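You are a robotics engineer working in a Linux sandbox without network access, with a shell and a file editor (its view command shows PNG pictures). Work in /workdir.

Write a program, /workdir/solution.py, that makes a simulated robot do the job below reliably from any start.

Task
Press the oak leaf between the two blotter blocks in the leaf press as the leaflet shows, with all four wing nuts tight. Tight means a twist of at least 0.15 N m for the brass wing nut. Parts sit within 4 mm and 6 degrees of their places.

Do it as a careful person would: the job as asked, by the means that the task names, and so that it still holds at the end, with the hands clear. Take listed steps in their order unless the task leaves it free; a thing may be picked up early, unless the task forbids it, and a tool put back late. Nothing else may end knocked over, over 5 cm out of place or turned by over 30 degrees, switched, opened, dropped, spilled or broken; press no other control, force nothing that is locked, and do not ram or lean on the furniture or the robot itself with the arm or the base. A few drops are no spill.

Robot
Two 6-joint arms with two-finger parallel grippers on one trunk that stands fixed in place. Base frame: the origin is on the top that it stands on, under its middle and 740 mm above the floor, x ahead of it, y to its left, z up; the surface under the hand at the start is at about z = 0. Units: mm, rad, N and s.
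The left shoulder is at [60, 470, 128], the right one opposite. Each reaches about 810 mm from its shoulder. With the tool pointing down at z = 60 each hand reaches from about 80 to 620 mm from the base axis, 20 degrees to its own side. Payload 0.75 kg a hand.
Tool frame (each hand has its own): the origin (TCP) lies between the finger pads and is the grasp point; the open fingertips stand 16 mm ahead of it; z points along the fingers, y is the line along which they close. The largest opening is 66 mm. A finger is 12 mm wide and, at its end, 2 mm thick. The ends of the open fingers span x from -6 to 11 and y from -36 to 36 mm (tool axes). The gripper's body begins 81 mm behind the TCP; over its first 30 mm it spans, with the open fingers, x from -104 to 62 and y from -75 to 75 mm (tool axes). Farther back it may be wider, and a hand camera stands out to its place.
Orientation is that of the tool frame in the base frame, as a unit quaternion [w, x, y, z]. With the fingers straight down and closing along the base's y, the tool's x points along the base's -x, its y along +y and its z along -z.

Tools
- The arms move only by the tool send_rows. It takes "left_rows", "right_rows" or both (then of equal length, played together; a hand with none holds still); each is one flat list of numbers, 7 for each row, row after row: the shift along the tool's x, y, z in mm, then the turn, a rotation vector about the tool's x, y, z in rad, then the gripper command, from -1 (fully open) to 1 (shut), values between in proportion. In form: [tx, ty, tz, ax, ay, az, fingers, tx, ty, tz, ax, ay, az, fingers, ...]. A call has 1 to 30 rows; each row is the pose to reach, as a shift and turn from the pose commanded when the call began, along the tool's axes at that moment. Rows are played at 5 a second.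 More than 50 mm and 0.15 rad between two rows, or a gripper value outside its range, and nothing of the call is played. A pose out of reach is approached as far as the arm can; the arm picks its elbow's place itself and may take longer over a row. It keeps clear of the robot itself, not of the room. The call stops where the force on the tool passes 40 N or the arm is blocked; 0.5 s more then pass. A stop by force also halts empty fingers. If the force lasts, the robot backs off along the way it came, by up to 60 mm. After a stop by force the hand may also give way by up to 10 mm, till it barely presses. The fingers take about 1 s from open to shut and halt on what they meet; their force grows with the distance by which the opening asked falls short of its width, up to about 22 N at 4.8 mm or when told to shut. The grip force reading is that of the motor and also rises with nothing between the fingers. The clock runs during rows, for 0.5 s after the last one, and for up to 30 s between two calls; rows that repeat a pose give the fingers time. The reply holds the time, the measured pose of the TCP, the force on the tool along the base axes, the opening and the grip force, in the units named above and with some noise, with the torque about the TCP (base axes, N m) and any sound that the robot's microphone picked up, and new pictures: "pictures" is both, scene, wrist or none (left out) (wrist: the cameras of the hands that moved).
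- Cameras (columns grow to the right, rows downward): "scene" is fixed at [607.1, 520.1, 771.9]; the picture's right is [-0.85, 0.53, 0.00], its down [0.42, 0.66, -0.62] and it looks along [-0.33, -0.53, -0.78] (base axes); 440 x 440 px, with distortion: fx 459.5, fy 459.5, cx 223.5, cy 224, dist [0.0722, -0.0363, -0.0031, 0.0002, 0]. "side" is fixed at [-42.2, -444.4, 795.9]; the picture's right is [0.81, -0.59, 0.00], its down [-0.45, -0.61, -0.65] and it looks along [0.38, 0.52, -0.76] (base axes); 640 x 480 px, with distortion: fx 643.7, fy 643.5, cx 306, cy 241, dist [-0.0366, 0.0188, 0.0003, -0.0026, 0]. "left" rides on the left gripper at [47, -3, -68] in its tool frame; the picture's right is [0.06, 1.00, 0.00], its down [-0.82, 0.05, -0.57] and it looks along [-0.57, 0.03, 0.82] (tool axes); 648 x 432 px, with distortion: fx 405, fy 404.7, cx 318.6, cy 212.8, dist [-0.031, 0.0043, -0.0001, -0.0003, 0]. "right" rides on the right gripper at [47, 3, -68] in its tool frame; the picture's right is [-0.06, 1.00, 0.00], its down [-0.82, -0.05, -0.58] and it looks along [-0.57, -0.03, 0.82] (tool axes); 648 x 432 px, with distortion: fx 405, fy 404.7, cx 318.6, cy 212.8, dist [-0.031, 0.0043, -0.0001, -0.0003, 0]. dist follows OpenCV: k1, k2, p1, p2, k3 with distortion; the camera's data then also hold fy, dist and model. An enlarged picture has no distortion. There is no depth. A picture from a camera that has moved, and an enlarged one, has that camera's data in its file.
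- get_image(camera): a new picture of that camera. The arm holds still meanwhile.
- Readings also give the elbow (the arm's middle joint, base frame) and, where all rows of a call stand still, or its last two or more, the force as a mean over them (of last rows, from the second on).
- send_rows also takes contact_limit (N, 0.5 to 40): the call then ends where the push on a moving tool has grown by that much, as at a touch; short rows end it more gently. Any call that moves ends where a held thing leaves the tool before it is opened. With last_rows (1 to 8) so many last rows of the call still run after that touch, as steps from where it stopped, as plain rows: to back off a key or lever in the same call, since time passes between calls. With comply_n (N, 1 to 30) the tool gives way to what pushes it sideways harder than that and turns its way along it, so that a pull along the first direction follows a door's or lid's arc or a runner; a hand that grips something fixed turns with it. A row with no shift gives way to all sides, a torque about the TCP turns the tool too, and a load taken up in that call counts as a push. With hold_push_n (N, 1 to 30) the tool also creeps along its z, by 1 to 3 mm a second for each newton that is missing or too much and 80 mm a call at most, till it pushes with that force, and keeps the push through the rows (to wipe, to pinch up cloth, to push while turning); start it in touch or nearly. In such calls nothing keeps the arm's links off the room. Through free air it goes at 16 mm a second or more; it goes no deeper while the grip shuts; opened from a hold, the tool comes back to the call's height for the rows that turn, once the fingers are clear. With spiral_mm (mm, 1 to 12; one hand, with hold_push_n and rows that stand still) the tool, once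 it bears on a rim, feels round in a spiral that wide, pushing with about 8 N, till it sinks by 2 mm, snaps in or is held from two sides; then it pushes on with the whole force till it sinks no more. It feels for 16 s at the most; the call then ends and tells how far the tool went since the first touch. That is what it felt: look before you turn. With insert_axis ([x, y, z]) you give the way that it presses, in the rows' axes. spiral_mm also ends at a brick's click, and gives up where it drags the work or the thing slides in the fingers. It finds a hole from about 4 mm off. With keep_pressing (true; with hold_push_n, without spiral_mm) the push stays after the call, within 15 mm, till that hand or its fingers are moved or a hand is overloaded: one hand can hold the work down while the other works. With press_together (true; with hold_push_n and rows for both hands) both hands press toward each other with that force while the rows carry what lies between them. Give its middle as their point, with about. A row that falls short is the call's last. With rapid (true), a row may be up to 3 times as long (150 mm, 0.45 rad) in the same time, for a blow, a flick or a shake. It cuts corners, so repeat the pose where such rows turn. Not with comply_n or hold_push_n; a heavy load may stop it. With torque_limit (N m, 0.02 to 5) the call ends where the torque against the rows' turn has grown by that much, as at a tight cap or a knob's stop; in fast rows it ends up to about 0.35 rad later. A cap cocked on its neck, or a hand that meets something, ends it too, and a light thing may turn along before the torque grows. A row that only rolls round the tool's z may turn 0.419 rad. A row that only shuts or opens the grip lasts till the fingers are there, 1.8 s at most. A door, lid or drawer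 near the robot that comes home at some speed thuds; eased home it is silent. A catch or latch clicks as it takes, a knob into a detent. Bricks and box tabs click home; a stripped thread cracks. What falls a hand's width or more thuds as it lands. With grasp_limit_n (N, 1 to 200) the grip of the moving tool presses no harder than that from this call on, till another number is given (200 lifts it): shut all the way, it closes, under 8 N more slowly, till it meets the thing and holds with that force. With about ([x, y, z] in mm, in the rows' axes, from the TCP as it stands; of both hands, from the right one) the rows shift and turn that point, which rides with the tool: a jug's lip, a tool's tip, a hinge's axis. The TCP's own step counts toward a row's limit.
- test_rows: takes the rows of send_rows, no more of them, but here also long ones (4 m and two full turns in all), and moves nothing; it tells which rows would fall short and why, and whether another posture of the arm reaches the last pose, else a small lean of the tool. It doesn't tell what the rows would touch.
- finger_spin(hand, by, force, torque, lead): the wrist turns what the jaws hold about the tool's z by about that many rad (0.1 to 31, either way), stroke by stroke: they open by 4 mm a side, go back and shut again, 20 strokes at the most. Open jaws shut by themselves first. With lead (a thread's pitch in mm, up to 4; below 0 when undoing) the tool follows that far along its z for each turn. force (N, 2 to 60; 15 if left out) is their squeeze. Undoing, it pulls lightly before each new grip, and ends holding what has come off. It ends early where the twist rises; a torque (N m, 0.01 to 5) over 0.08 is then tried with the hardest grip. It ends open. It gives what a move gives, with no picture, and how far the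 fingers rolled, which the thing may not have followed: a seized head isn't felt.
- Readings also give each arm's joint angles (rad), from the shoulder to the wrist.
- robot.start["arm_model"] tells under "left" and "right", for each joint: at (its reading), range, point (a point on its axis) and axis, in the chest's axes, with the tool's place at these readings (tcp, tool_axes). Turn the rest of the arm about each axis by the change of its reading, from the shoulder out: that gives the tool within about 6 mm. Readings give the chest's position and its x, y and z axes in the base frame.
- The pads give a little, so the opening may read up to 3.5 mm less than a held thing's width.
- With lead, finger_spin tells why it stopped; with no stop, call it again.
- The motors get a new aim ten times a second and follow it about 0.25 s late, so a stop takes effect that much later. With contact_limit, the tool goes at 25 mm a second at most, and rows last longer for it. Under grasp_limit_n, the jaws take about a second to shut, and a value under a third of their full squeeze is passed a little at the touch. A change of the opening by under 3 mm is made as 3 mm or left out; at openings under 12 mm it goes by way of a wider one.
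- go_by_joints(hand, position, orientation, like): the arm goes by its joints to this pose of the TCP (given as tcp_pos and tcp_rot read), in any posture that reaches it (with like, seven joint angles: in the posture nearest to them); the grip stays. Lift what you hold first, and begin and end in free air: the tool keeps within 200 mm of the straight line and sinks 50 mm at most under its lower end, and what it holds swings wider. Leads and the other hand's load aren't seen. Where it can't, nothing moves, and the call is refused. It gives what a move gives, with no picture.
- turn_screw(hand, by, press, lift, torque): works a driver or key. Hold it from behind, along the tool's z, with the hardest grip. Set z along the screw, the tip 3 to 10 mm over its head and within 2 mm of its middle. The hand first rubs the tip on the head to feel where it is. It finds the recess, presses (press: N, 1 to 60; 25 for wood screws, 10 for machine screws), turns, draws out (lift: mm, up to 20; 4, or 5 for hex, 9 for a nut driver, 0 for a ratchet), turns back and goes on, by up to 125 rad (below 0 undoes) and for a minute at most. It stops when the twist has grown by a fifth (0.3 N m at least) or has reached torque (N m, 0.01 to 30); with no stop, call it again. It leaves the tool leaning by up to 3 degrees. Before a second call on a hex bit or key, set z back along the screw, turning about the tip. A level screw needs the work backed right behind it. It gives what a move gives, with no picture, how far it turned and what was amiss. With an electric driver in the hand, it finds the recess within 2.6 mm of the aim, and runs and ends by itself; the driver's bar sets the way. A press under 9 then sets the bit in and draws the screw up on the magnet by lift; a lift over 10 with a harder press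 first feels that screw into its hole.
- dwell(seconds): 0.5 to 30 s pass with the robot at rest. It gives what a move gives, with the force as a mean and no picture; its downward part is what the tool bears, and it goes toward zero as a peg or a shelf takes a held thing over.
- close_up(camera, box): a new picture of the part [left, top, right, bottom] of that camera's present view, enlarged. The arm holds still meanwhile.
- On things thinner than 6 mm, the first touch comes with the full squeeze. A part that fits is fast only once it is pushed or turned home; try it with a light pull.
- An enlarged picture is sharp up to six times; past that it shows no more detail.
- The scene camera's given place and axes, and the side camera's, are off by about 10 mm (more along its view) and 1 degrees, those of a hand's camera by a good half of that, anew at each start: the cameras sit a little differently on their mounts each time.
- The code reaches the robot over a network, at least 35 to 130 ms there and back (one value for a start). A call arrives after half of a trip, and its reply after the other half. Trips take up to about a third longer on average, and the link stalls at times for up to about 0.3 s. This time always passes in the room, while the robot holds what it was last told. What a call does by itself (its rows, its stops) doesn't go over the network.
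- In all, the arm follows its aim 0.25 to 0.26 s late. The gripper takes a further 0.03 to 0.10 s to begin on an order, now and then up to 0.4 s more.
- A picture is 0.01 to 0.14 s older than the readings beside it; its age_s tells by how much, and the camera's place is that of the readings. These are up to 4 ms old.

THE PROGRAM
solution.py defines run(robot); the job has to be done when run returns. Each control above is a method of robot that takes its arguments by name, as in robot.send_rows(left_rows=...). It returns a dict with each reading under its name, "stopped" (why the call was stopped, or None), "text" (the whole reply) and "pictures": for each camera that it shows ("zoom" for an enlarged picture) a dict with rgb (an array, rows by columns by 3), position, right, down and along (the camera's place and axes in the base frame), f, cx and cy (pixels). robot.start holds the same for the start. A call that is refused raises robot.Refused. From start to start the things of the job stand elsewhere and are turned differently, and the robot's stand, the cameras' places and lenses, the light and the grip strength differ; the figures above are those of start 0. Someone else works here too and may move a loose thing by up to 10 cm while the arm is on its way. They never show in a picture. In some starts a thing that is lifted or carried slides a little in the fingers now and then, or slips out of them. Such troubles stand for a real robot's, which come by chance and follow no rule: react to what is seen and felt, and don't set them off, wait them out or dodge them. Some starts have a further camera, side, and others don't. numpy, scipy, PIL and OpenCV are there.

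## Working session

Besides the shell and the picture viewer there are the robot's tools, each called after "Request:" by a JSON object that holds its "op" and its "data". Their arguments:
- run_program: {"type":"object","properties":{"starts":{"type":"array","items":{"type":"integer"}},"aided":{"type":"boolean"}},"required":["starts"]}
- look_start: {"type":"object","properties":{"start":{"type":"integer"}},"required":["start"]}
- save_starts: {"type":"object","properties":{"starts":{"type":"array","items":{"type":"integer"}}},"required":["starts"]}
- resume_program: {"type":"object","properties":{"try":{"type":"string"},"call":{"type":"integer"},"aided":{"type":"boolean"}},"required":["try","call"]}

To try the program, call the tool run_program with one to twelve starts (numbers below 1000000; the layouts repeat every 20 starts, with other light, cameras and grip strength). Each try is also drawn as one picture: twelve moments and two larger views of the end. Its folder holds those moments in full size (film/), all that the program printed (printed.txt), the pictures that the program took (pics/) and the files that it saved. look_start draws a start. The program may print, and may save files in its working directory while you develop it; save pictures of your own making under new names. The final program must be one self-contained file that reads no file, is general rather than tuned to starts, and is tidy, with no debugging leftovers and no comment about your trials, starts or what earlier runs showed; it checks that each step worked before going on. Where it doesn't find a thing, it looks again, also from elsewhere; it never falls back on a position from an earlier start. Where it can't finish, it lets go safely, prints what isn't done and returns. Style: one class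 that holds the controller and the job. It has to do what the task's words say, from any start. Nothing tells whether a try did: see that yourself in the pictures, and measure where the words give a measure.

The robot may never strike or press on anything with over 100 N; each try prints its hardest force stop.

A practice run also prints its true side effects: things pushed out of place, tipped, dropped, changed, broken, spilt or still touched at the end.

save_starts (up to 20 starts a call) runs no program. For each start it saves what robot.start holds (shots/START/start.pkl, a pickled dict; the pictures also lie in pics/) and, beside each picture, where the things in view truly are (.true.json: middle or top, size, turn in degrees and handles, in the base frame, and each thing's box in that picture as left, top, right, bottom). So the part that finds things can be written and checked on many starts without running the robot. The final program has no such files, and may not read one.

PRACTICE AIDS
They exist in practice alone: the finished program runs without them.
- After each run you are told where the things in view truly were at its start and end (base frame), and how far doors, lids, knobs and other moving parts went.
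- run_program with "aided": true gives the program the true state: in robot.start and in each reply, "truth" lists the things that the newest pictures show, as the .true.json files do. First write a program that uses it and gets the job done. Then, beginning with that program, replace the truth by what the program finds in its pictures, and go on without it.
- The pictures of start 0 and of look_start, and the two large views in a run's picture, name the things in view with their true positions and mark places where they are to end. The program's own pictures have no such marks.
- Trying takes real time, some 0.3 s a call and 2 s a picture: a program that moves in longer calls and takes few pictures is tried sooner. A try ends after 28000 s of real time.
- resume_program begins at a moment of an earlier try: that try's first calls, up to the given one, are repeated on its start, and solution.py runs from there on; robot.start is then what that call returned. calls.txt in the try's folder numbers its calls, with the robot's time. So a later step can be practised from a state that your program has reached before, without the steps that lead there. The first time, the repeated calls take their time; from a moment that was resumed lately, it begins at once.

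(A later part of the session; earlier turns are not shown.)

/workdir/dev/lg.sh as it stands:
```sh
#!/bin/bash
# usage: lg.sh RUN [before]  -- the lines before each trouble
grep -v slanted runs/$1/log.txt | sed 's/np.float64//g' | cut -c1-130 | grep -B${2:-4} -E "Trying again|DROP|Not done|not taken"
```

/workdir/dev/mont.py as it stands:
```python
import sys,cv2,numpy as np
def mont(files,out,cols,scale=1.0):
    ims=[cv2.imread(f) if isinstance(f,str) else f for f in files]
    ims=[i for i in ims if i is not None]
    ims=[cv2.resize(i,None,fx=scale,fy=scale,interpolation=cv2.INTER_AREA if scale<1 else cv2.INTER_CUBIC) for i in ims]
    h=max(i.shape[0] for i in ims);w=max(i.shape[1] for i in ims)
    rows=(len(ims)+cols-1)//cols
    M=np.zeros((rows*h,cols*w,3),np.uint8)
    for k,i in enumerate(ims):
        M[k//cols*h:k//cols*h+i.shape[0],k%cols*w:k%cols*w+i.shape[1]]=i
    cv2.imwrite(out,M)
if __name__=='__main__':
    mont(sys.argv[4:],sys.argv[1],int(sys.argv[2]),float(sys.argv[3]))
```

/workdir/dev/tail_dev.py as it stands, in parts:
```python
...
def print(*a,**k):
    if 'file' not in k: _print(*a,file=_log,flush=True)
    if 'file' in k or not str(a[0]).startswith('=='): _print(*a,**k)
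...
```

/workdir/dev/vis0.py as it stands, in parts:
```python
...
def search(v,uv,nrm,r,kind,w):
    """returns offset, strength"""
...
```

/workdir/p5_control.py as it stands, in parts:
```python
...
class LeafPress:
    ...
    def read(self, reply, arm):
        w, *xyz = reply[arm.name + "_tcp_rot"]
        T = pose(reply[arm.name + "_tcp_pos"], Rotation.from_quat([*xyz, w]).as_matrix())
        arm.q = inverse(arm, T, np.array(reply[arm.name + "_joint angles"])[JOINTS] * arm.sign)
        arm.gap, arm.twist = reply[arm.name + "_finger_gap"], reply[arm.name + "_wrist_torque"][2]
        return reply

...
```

```bash
cd /workdir; dev/lg.sh 063_start77 7 | cut -c1-170; for d in runs/063_start*; do echo "$d $(grep -E '^ (in|felt) ' $d/log.txt | paste -sd' ') | $(grep -E '^ check' $d/log.txt | sed 's/ check//; s/  */ /g' | paste -sd' ')"; done | cut -c1-260
```

```text
  twists 9 [0, 0.0, 0.04, 0.01, 0.05, 0.03, 0.11, 0.38, 0.35] 20.5
  turn 0.24 20.5 True 0.35
  see 0.91 [-0.21 -0.07 -0.11  0.91 -0.05 11.17] high -0.47 turned 38.04
  tighten 2 37.99 -> 38.04 True
== tighten [] call 1211 t 1663 real 1719 cpu 96
  see 0.87 [-0.13 -1.31  0.06  0.28  0.77 -1.04] high -0.24 turned 38.07
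  see 0.9 [ 0.11  0.21 -0.33  0.38  0.13  0.23] high -0.57 turned 38.06
Trying again: the hand was stopped at a wing nut
--
  tighten 2 38.05 -> 38.06 True
== tighten [] call 1339 t 1811 real 1848 cpu 100
  see 0.93 [  0.34  -0.22   0.11   0.23   1.16 -15.99] high -0.46 turned 38.34
  see 0.75 [-0.24 -0.05  0.05  0.09  0.45 -0.64] high -0.41 turned 38.36
  twists 26 [0.0, 0.02, -0.01, 0.05, 0.05, 0.05, 0.05, 0.04, 0.02, 0.0, 0.03, 0.06] 18.9
  turn 1.69 18.9 False 0.06
  not seen 0.21 [ -4.72  -9.15   0.69   0.63  -0.12 -43.64]
Trying again: a wing nut is not where it was
--
  turn 0.27 20.8 True 0.41
  see 0.94 [ 0.06 -0.17  0.07  0.59 -0.24 12.28] high -0.98 turned 38.06
  tighten 3 38.00 -> 38.06 True
== tighten [] call 1408 t 1893 real 1937 cpu 103
  see 0.76 [-0.72  0.62 -0.61 -0.47 -0.36  0.28] high -1.93 turned 41.69
  see 0.83 [-0.55  0.22  0.86 -0.73 -0.5  -0.62] high -1.07 turned 41.70
  centre [ 0.26  0.22 -7.11  0.   -0.15  0.63]
Trying again: the hand was stopped at a wing nut
runs/063_start64  in [-0.08 -0.33 11.99 -0.69  0.59  0.18] |  1.0 [ 0.12 -0.14 0.55 -0.22]  0.96 [ 1. 0.49 0.23 -0.37]  1.0 [-0.3 -0.14 0.55 -0.12]
runs/063_start68  in [-0.68 -0.45  8.28 -1.39  0.52 -0.06] |  1.0 [-0.34 -0.09 0.05 0.08]  0.99 [-0.66 0.04 0.71 -0.44]  1.0 [ 0.52 -0.21 -0.04 -0.05]
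runs/063_start69  in [-1.07  0.79 10.31  0.24  1.03  0.07] |  1.0 [ 0.67 -0.15 0.15 0.03]  0.99 [-0.55 -0.14 0.46 -0.13]  1.0 [ 0.77 -0.09 0.07 0.25]
runs/063_start76  in [-0.56 -1.17 10.9   0.51 -0.12 -0.16] |  1.0 [ 0.3 -0.27 -0.25 -0.19]  0.97 [-0.29 0.53 1.36 -0.12]  1.0 [ 0.74 0.43 -0.17 -0.1 ]
runs/063_start77  in [-0.38 -1.47  8.51 -1.79  0.42  0.06] |  1.0 [ 0.53 -0.62 0.16 -0.21]  0.97 [ 1.07 0.21 0.67 -0.17]  1.0 [-0.06 0.05 -0.05 -0.02]
runs/063_start80  in [-0.42  0.94 12.46 -0.2   0.69  0.11] |  1.0 [ 0.51 -0.06 0.26 -0.03]  0.97 [ 0.59 1.31 0.17 -0.25]  1.0 [ 0.28 0.78 0.12 -0.25]
runs/063_start86  in [-0.67 -0.8  11.55 -0.9   0.91 -0.06] |  1.0 [-0.39 -0.16 0.17 -0.17]  0.98 [0.35 0.17 0.83 0.01]  1.0 [ 0.07 0.24 0.37 -0.06]
runs/063_start95  in [-0.58 -1.79 24.05 -0.58 -0.26  0.09]  felt [ 1.91  0.26  0.18  1.46 -2.28  1.81] |  1.0 [-0.2 -0.14 0.12 -0.12]  0.98 [-0.22 -0.36 0.95 -0.35]  1.0 [-0.26 -0.28 0.22 0.15]
```

```bash
cd /workdir; sed -n '/call 1211/,$p' runs/063_start77/log.txt | cut -c1-130 | grep -v "^==" | head -90
```

```text
  see 0.87 [-0.13 -1.31  0.06  0.28  0.77 -1.04] high -0.24 turned 38.07
  see 0.9 [ 0.11  0.21 -0.33  0.38  0.13  0.23] high -0.57 turned 38.06
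Trying again: the hand was stopped at a wing nut
 find press 0.99 130 [301.53   2.56  30.     6.37   0.  ]
  see 0.81 [ 1.83  0.83  0.54  0.12 -0.08  0.05] high -0.28 turned 37.94
  see 0.91 [ 0.02  0.06 -0.09  0.21 -0.17  0.04] high -0.37 turned 37.94
  twists 11 [0, 0.01, 0.03, 0.01, 0.03, 0.06, 0.04, 0.28, 0.3, 0.35, 0.4] 20.8
  turn 0.31 20.8 True 0.4
  see 0.95 [ 0.77 -0.31 -0.49  0.81 -0.44 13.3 ] high -0.91 turned 38.01
  tighten 3 37.94 -> 38.01 True
  see 0.83 [-0.85  0.86  0.53 -0.23  0.39 -0.78] high -1.39 turned 41.32
  see 0.78 [-0.06 -0.05  0.11  0.11 -0.66  0.05] high -1.28 turned 41.32
  twists 16 [0.05, 0.05, 0.15, 0.07, 0.14, 0.2, 0.26, 0.25, 0.24, 0.24, 0.32, 0.35] 21.3
  turn 0.55 21.3 True 0.35
  see 0.87 [ 0.17  0.63  0.04 -0.61 -0.44 10.  ] high -1.32 turned 41.70
  tighten 0 41.32 -> 41.70 True
  see 0.81 [ 2.18 -0.66 -0.01  0.16  0.05 -0.85] high -0.49 turned 38.05
  see 0.87 [ 0.07 -0.15 -0.21  0.46 -0.53  0.04] high -0.69 turned 38.05
  centre [-1.44 -0.   -2.12  0.51 -0.71 -0.05]
  twists 8 [0, 0.03, -0.01, -0.03, 0.03, 0.04, 0.27, 0.42] 21.3
  turn 0.19 21.3 True 0.42
  see 0.93 [-0.31 -0.25 -0.1   0.79 -0.14 10.26] high -0.82 turned 38.06
  tighten 2 38.05 -> 38.06 True
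  see 0.93 [  0.34  -0.22   0.11   0.23   1.16 -15.99] high -0.46 turned 38.34
  see 0.75 [-0.24 -0.05  0.05  0.09  0.45 -0.64] high -0.41 turned 38.36
  twists 26 [0.0, 0.02, -0.01, 0.05, 0.05, 0.05, 0.05, 0.04, 0.02, 0.0, 0.03, 0.06] 18.9
  turn 1.69 18.9 False 0.06
  not seen 0.21 [ -4.72  -9.15   0.69   0.63  -0.12 -43.64]
Trying again: a wing nut is not where it was
 find press 0.93 130 [295.62  14.68  30.    -0.88   0.  ]
  see 0.86 [ 1.15  0.88  0.1   0.33 -0.14  0.67] high -0.82 turned 38.00
  see 0.91 [ 0.09  0.07 -0.19  0.26 -0.22  0.06] high -1.01 turned 38.00
  twists 9 [0, 0.03, 0.02, -0.03, 0.02, 0.05, -0.01, 0.43, 0.41] 20.8
  turn 0.27 20.8 True 0.41
  see 0.94 [ 0.06 -0.17  0.07  0.59 -0.24 12.28] high -0.98 turned 38.06
  tighten 3 38.00 -> 38.06 True
  see 0.76 [-0.72  0.62 -0.61 -0.47 -0.36  0.28] high -1.93 turned 41.69
  see 0.83 [-0.55  0.22  0.86 -0.73 -0.5  -0.62] high -1.07 turned 41.70
  centre [ 0.26  0.22 -7.11  0.   -0.15  0.63]
Trying again: the hand was stopped at a wing nut
 find press 0.93 127 [296.64  14.74  30.    -1.36   0.  ]
  see 0.83 [ 4.14 -0.9   0.36  0.11  0.56  0.62] high -0.45 turned 38.05
  see 0.8 [0.28 0.5  0.07 0.27 0.3  0.02] high -0.38 turned 38.05
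  twists 9 [0, 0.01, -0.01, -0.03, 0.05, 0.07, 0.11, 0.49, 0.49] 20.8
  turn 0.23 20.8 True 0.49
  see 0.94 [-0.26 -0.65 -0.19  1.1  -0.31 12.16] high -0.61 turned 38.07
  tighten 2 38.05 -> 38.07 True
  see 0.96 [ -0.19  -0.74  -0.1    0.84  -0.26 -96.48] high -0.78 turned 41.73
  see 0.85 [-0.54  1.38 -0.19 -0.02 -0.55 -0.3 ] high -0.97 turned 41.74
  centre [ 1.33  1.51  2.3  -0.21 -0.46  0.2 ]
  twists 15 [0.03, 0.01, 0.03, 0.04, 0.23, 0.15, 0.28, 0.33, 0.31, 0.3, 0.35, 0.34] 21.1
  turn 0.46 21.1 True 0.34
  see 0.92 [ 0.09  0.47  0.16 -0.21  0.07 12.55] high -0.88 turned 41.98
  tighten 1 41.74 -> 41.98 True
  see 0.89 [-1.95  1.67  0.44  0.94 -0.57 -0.21] high -0.54 turned 38.06
  see 0.88 [ 0.38 -0.03 -0.11  0.35  0.72  0.49] high -0.64 turned 38.05
  twists 9 [0, 0.01, 0.02, 0.0, 0.0, 0.04, 0.02, 0.48, 0.48] 20.8
  turn 0.26 20.8 True 0.48
  see 0.91 [-0.39 -0.46 -0.33  0.56 -0.81 12.43] high -1.02 turned 38.10
  tighten 3 38.05 -> 38.10 True
  see 0.83 [ -0.7    0.48  -0.76   0.29   0.5  -22.45] high -1.83 turned 42.10
  see 0.84 [ 1.75 -0.44  0.92  0.24  0.31 -0.78] high -0.91 turned 42.11
  centre [ 1.6  -0.08 -1.53 -0.26  0.25  0.84]
  twists 8 [0, -0.02, 0.05, 0.0, 0.01, 0.01, 0.34, 0.35] 20.2
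  turn 0.20 20.2 True 0.35
  see 0.78 [ 0.38 -0.21 -0.26 -0.11  0.71  0.49] high -1.20 turned 42.30
  tighten 0 42.11 -> 42.30 True
The leaf is pressed.
```

```bash
cd /workdir; cat dev/tx.py; python3 dev/tx.py 063_start77 1218 1236 left | cut -c1-150;  python3 dev/tx.py 063_start77 1346 1380 left | cut -c1-150
```

```text
import sys,re
run,a,b,arm=sys.argv[1],int(sys.argv[2]),int(sys.argv[3]),sys.argv[4]
for t in open('/workdir/runs/%s/texts.txt'%run).read().split('## ')[1:]:
    n=int(t.split()[0])
    if a<=n<=b:
        L=t.strip().split('\n'); keep=[l.replace(arm+'_','').replace('finger_','').replace('wrist_','') for l in L[1:] if not re.match('(left|right)_',l) and 'joints allow' not in l or l.startswith(arm) and not any(k in l for k in ('tcp_rot','joint','mean'))]
        print(L[0][:70],'|',' '.join(keep)[:420])
1218 send_rows {} [2]  | time: 1671.3 tcp_pos: [273.5, 337.8, 203.3] force: [1.5, -0.6, 0.7] torque: [-0.02, 0.03, 0.01] gap: 47.5 force: 0.1
1219 send_rows {} [1]  | time: 1672.1 tcp_pos: [273.5, 337.8, 203.3] force: [2.1, -0.8, 0.2] torque: [-0.06, 0.05, -0.01] gap: 47.5 force: 0.1
1220 send_rows {} [2]  | time: 1673.2 tcp_pos: [273.5, 337.8, 203.4] force: [1.7, -1.3, 0.3] torque: [-0.02, 0.05, 0.02] gap: 47.5 force: 0.1
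1221 send_rows {} [1]  | time: 1674.0 tcp_pos: [273.4, 337.8, 203.4] force: [1.7, -1.0, -0.1] torque: [-0.01, 0.03, 0.03] gap: 47.5 force: 0.0
1222 send_rows {} [2]  | time: 1675.0 tcp_pos: [273.4, 337.8, 203.4] force: [2.0, -1.2, 0.5] torque: [0.0, 0.04, 0.0] gap: 47.5 force: 0.1
1223 send_rows {} [1]  | time: 1675.9 tcp_pos: [273.4, 337.8, 203.4] force: [1.0, -0.3, -0.7] torque: [0.01, 0.01, 0.03] gap: 47.5 force: 0.0
1224 send_rows {} [2]  | time: 1676.9 tcp_pos: [273.4, 337.8, 203.4] force: [1.7, -0.1, -0.3] torque: [-0.02, -0.01, -0.01] gap: 47.5 force: 0.0
1225 get_image {'camera': 'right'} []  | taken
1226 send_rows {} [2]  | time: 1678.7 tcp_pos: [273.4, 337.8, 203.5] force: [2.2, -1.4, 0.4] torque: [-0.03, 0.0, -0.02] gap: 47.5 force: 0.1
1227 send_rows {} [1]  | time: 1679.5 tcp_pos: [273.4, 337.8, 203.5] force: [1.3, -1.0, -0.4] torque: [-0.03, 0.02, 0.01] gap: 47.5 force: 0.1
1228 send_rows {} [1]  | time: 1680.3 tcp_pos: [273.4, 337.8, 203.5] force: [2.1, -0.7, -1.3] torque: [-0.02, 0.01, -0.03] gap: 47.5 force: 0.1
1229 send_rows {} [1]  | time: 1681.2 tcp_pos: [273.4, 337.8, 203.5] force: [1.3, -1.0, 1.3] torque: [0.0, 0.02, 0.0] gap: 47.5 force: 0.0
1230 send_rows {} [1]  | time: 1682.0 tcp_pos: [273.4, 337.8, 203.5] force: [1.4, 0.3, -0.1] torque: [-0.01, 0.02, 0.01] gap: 47.5 force: 0.0
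1231 send_rows {} [1]  | time: 1682.8 tcp_pos: [273.4, 337.8, 203.5] force: [2.0, -1.1, -0.3] torque: [-0.01, 0.05, -0.02] gap: 47.5 force: 0.1
1232 send_rows {} [1]  | time: 1683.7 tcp_pos: [273.4, 337.8, 203.5] force: [1.3, 0.7, -0.3] torque: [-0.02, -0.05, 0.0] gap: 47.5 force: 0.1
1233 send_rows {} [1]  | time: 1684.5 tcp_pos: [273.7, 337.6, 203.7] force: [2.2, -0.7, 0.8] torque: [0.01, 0.05, 0.02] gap: 47.5 force: 0.1
1234 send_rows {} [1]  | time: 1685.3 tcp_pos: [273.7, 337.6, 203.7] force: [1.5, -0.6, -0.3] torque: [-0.01, 0.02, 0.0] gap: 47.5 force: 0.1
1235 send_rows {} [1]  | time: 1686.2 tcp_pos: [273.7, 337.6, 203.7] force: [0.2, -0.2, 0.3] torque: [0.01, -0.02, -0.02] gap: 47.5 force: 0.0
1236 send_rows {} [1]  | time: 1687.0 tcp_pos: [273.7, 337.6, 203.7] force: [1.7, -1.0, -0.2] torque: [0.0, 0.04, 0.02] gap: 47.5 force: 0.0
1346 send_rows {} [2]  | time: 1819.5 tcp_pos: [270.4, 336.6, 202.2] force: [1.3, -0.7, 0.5] torque: [0.04, 0.01, 0.02] gap: 48.1 force: 0.0
1347 get_image {'camera': 'right'} []  | taken
1348 send_rows {} [2]  | time: 1821.3 tcp_pos: [270.3, 336.6, 202.2] force: [1.4, -1.3, 0.4] torque: [0.05, 0.02, -0.02] gap: 48.1 force: 0.1
1349 send_rows {} [1]  | time: 1822.2 tcp_pos: [270.3, 336.6, 202.2] force: [0.8, -1.5, 0.3] torque: [0.03, 0.06, -0.01] gap: 48.1 force: 0.1
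1350 send_rows {} [1]  | time: 1823.0 tcp_pos: [270.3, 336.6, 202.3] force: [0.8, -0.3, 0.3] torque: [0.01, 0.01, -0.03] gap: 48.1 force: 0.1
1351 send_rows {} [1]  | time: 1823.8 tcp_pos: [270.3, 336.6, 202.3] force: [0.8, -0.1, -0.9] torque: [0.04, 0.01, -0.03] gap: 48.1 force: 0.2
1352 send_rows {} [1]  | time: 1824.7 tcp_pos: [270.3, 336.6, 202.3] force: [0.6, -0.6, -0.3] torque: [0.01, 0.05, 0.01] gap: 48.1 force: 0.0
1353 send_rows {} [1]  | time: 1825.7 tcp_pos: [270.3, 336.6, 202.3] force: [1.6, -1.7, -0.4] torque: [0.02, 0.01, 0.03] gap: 48.1 force: 0.1
1354 send_rows {} [1]  | time: 1827.1 tcp_pos: [270.3, 336.5, 202.3] force: [0.5, -0.1, 0.2] torque: [0.02, 0.02, 0.02] gap: 48.1 force: 0.0
1355 send_rows {} [1]  | time: 1828.0 tcp_pos: [270.3, 336.6, 202.3] force: [0.9, -0.3, 0.4] torque: [0.02, 0.03, -0.03] gap: 48.1 force: 0.1
1356 send_rows {} [1]  | time: 1828.9 tcp_pos: [270.3, 336.6, 202.3] force: [1.5, -1.1, -0.3] torque: [0.0, 0.01, 0.01] gap: 48.1 force: 0.0
1357 send_rows {} [1]  | time: 1830.5 tcp_pos: [270.3, 336.6, 202.3] force: [1.2, -0.2, -0.7] torque: [0.04, 0.01, -0.02] gap: 48.1 force: 0.0
1358 send_rows {} [1]  | time: 1831.3 tcp_pos: [270.2, 336.6, 202.3] force: [1.4, -0.6, 0.4] torque: [0.03, 0.04, -0.02] gap: 48.1 force: 0.0
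1359 send_rows {} [1]  | time: 1832.1 tcp_pos: [270.2, 336.6, 202.3] force: [1.0, 0.3, 0.9] torque: [0.02, 0.02, 0.01] gap: 48.1 force: 0.1
1360 send_rows {} [1]  | time: 1833.2 tcp_pos: [270.2, 336.5, 202.3] force: [0.8, -0.7, 1.2] torque: [0.02, 0.0, 0.02] gap: 48.1 force: 0.0
1361 send_rows {} [1]  | time: 1834.0 tcp_pos: [270.2, 336.6, 202.3] force: [1.4, -0.6, 0.0] torque: [0.01, 0.03, 0.0] gap: 48.1 force: 0.0
1362 send_rows {} [1]  | time: 1835.4 tcp_pos: [270.2, 336.6, 202.4] force: [1.1, -0.5, 0.3] torque: [0.03, -0.02, 0.0] gap: 48.1 force: 0.1
1363 send_rows {} [1]  | time: 1836.5 tcp_pos: [270.2, 336.6, 202.4] force: [1.0, 0.1, -0.1] torque: [0.04, -0.01, 0.01] gap: 48.1 force: 0.1
1364 send_rows {} [1]  | time: 1837.8 tcp_pos: [270.2, 336.5, 202.4] force: [1.4, -0.9, 0.1] torque: [0.01, 0.01, 0.01] gap: 48.1 force: 0.1
1365 send_rows {} [1]  | time: 1839.4 tcp_pos: [270.2, 336.6, 202.4] force: [-0.2, 0.4, 1.0] torque: [0.0, -0.02, 0.0] gap: 48.1 force: 0.0
1366 send_rows {} [1]  | time: 1840.2 tcp_pos: [270.2, 336.5, 202.4] force: [1.6, 0.3, 0.4] torque: [0.02, 0.02, 0.02] gap: 48.1 force: 0.0
1367 send_rows {} [1]  | time: 1841.0 tcp_pos: [270.2, 336.5, 202.4] force: [-0.1, -0.2, 0.0] torque: [-0.01, 0.04, 0.03] gap: 48.1 force: 0.1
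1368 send_rows {} [1]  | time: 1841.9 tcp_pos: [270.2, 336.5, 202.4] force: [1.2, -0.2, -0.5] torque: [0.02, -0.03, 0.03] gap: 48.1 force: 0.1
1369 send_rows {} [1]  | time: 1843.2 tcp_pos: [270.2, 336.5, 202.4] force: [1.4, 0.8, 0.4] torque: [-0.01, -0.02, -0.04] gap: 48.1 force: 0.0
1370 send_rows {} [1]  | time: 1844.0 tcp_pos: [270.2, 336.5, 202.4] force: [0.8, 0.2, -0.8] torque: [-0.02, -0.03, 0.01] gap: 48.1 force: 0.0
1371 send_rows {} [1]  | time: 1844.9 tcp_pos: [270.2, 336.5, 202.4] force: [0.7, 0.0, 0.8] torque: [0.0, 0.02, 0.01] gap: 48.1 force: 0.0
1372 send_rows {} [1]  | time: 1845.7 tcp_pos: [270.2, 336.5, 202.4] force: [0.4, -0.9, -0.3] torque: [0.01, 0.0, 0.01] gap: 48.1 force: 0.0
1373 send_rows {} [1]  | time: 1846.5 tcp_pos: [270.2, 336.5, 202.4] force: [-0.1, -0.2, 0.3] torque: [0.03, -0.02, -0.02] gap: 48.1 force: 0.1
1374 send_rows {} [1]  | time: 1847.9 tcp_pos: [270.2, 336.5, 202.4] force: [1.0, 1.1, 0.2] torque: [0.02, 0.01, 0.03] gap: 48.1 force: 0.0
1375 send_rows {} [2]  | time: 1849.3 tcp_pos: [270.2, 336.5, 202.5] force: [1.1, -0.3, 0.6] torque: [0.04, -0.04, -0.04] gap: 48.1 force: 0.0
1376 get_image {'camera': 'right'} []  | taken
1377 go_by_joints {'hand': 'right', 'position': [211.28754226018015, 3 | time: 1850.5 tcp_pos: [270.2, 336.5, 202.5] force: [0.6, -0.4, -0.2] torque: 
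1378 send_rows {'grasp_limit_n': 200} [2]  | time: 1851.6 tcp_pos: [270.1, 336.5, 202.5] force: [0.2, 0.5, -0.1] torque: [0.01, 0.01, 0.01] gap: 48.1 
1379 send_rows {'grasp_limit_n': 200} [2]  | time: 1852.6 tcp_pos: [270.1, 336.5, 202.5] force: [1.2, -0.3, -0.2] torque: [0.0, 0.01, 0.0] gap: 48.1 f
1380 send_rows {} [3]  | time: 1853.8 tcp_pos: [270.1, 336.5, 202.5] force: [1.4, -0.6, -0.2] torque: [0.02, 0.04, -0.01] gap: 48.1 force: 0.1
```

```bash
cd /workdir; cat > dev/tz.py <<'E'
import sys,re
run,a,b,arm=sys.argv[1],int(sys.argv[2]),int(sys.argv[3]),sys.argv[4]
o=[]
for t in open('/workdir/runs/%s/texts.txt'%run).read().split('## ')[1:]:
    n=int(t.split()[0])
    g=lambda k:(re.search(arm+'_'+k+': (.*)',t) or [0,''])[1]
    if a<=n<=b and g('tcp_pos'): o.append('%d %s t%s g%s f%s%s'%(n,g('tcp_pos').replace(',',''),g('wrist_torque').split()[-1][:-1],g('finger_gap'),g('finger_force'),' STOP'*('stopped' in t)))
print(' | '.join(o))
E
python3 dev/tz.py 063_start77 1226 1245 right; python3 dev/tz.py 063_start77 1348 1375 right; python3 dev/mont.py /tmp/m.png 2 .8 runs/063_start77/v{1225,1347,1376}.jpg; ls runs/063_start77/v13[34]*.jpg
```

```text
1226 [211.8 31.0 88.2] t-0.03 g20.0 f0.0 | 1227 [211.9 31.3 88.2] t0.0 g20.0 f0.1 | 1228 [212.0 31.4 88.3] t0.03 g20.0 f0.1 | 1229 [212.3 32.0 88.2] t0.0 g20.0 f0.0 | 1230 [213.1 31.7 88.2] t0.03 g20.0 f0.6 | 1231 [214.1 31.5 89.6] t0.04 g20.0 f0.3 | 1232 [214.2 31.8 89.6] t0.14 g20.5 f1.9 | 1233 [214.2 31.8 89.6] t0.19 g20.5 f1.8 | 1234 [214.2 31.7 89.6] t0.19 g20.5 f2.5 | 1235 [214.2 31.7 89.6] t0.25 g20.8 f2.9 | 1236 [214.2 31.7 89.6] t0.21 g20.8 f3.0 | 1237 [214.1 31.6 89.6] t0.24 g20.8 f3.6 | 1238 [214.3 31.6 89.7] t0.18 g20.8 f3.8 | 1239 [214.6 31.6 89.8] t0.25 g20.5 f2.9 STOP | 1240 [214.8 31.4 90.1] t0.09 g20.2 f1.0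 | 1241 [214.8 31.4 90.1] t0.06 g20.2 f1.1 | 1242 [215.0 31.6 90.1] t0.06 g25.1 f0.0 | 1243 [214.7 31.1 90.2] t0.01 g31.3 f0.0 | 1244 [214.1 30.6 104.2] t-0.01 g31.3 f0.1 | 1245 [214.2 30.0 115.7] t-0.03 g31.3 f0.0
1348 [212.7 32.6 89.1] t0.03 g20.2 f0.0 | 1349 [212.6 33.0 88.6] t0.01 g20.2 f0.0 | 1350 [212.2 33.1 88.7] t0.08 g20.2 f0.0 | 1351 [211.7 33.4 89.0] t0.03 g20.2 f0.1 | 1352 [212.0 33.2 89.0] t0.02 g20.2 f0.0 | 1353 [213.1 32.9 88.8] t0.05 g20.2 f0.0 | 1354 [218.8 30.2 89.4] t0.06 g20.0 f0.1 | 1355 [218.0 29.5 89.1] t0.04 g20.2 f0.0 | 1356 [214.8 31.0 89.4] t0.02 g20.2 f0.0 | 1357 [214.5 31.0 89.7] t0.05 g21.3 f0.0 | 1358 [214.5 31.0 89.7] t0.27 g18.9 f1.7 | 1359 [214.4 31.0 89.8] t0.33 g18.9 f1.9 | 1360 [216.1 31.0 92.1] t0.06 g20.5 f0.0 | 1361 [215.2 30.9 92.0] t0.08 g20.5 f0.0 | 1362 [215.6 31.6 92.2] t0.0 g20.5 f0.6 | 1363 [215.3 31.8 91.7] t0.02 g18.6 f2.0 | 1364 [215.1 32.1 90.4] t-0.01 g21.3 f0.1 | 1365 [214.6 32.5 89.9] t0.05 g21.3 f0.1 | 1366 [213.6 32.5 89.4] t0.05 g21.3 f0.1 | 1367 [212.8 32.2 90.6] t0.05 g21.3 f0.1 | 1368 [212.9 32.3 90.6] t0.05 g21.6 f0.0 | 1369 [212.9 31.5 90.0] t0.04 g18.6 f1.1 | 1370 [213.6 31.5 90.1] t0.02 g18.9 f1.7 | 1371 [214.3 31.2 89.8] t0.0 g19.2 f1.9 | 1372 [214.8 30.9 89.7] t0.03 g19.2 f2.5 | 1373 [215.2 30.7 89.9] t0.06 g18.9 f2.0 | 1374 [212.9 32.0 89.7] t0.02 g21.6 f0.0 | 1375 [210.5 32.8 90.0] t0.02 g47.0 f0.0
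runs/063_start77/v1338.jpg
runs/063_start77/v1342.jpg
runs/063_start77/v1347.jpg
```

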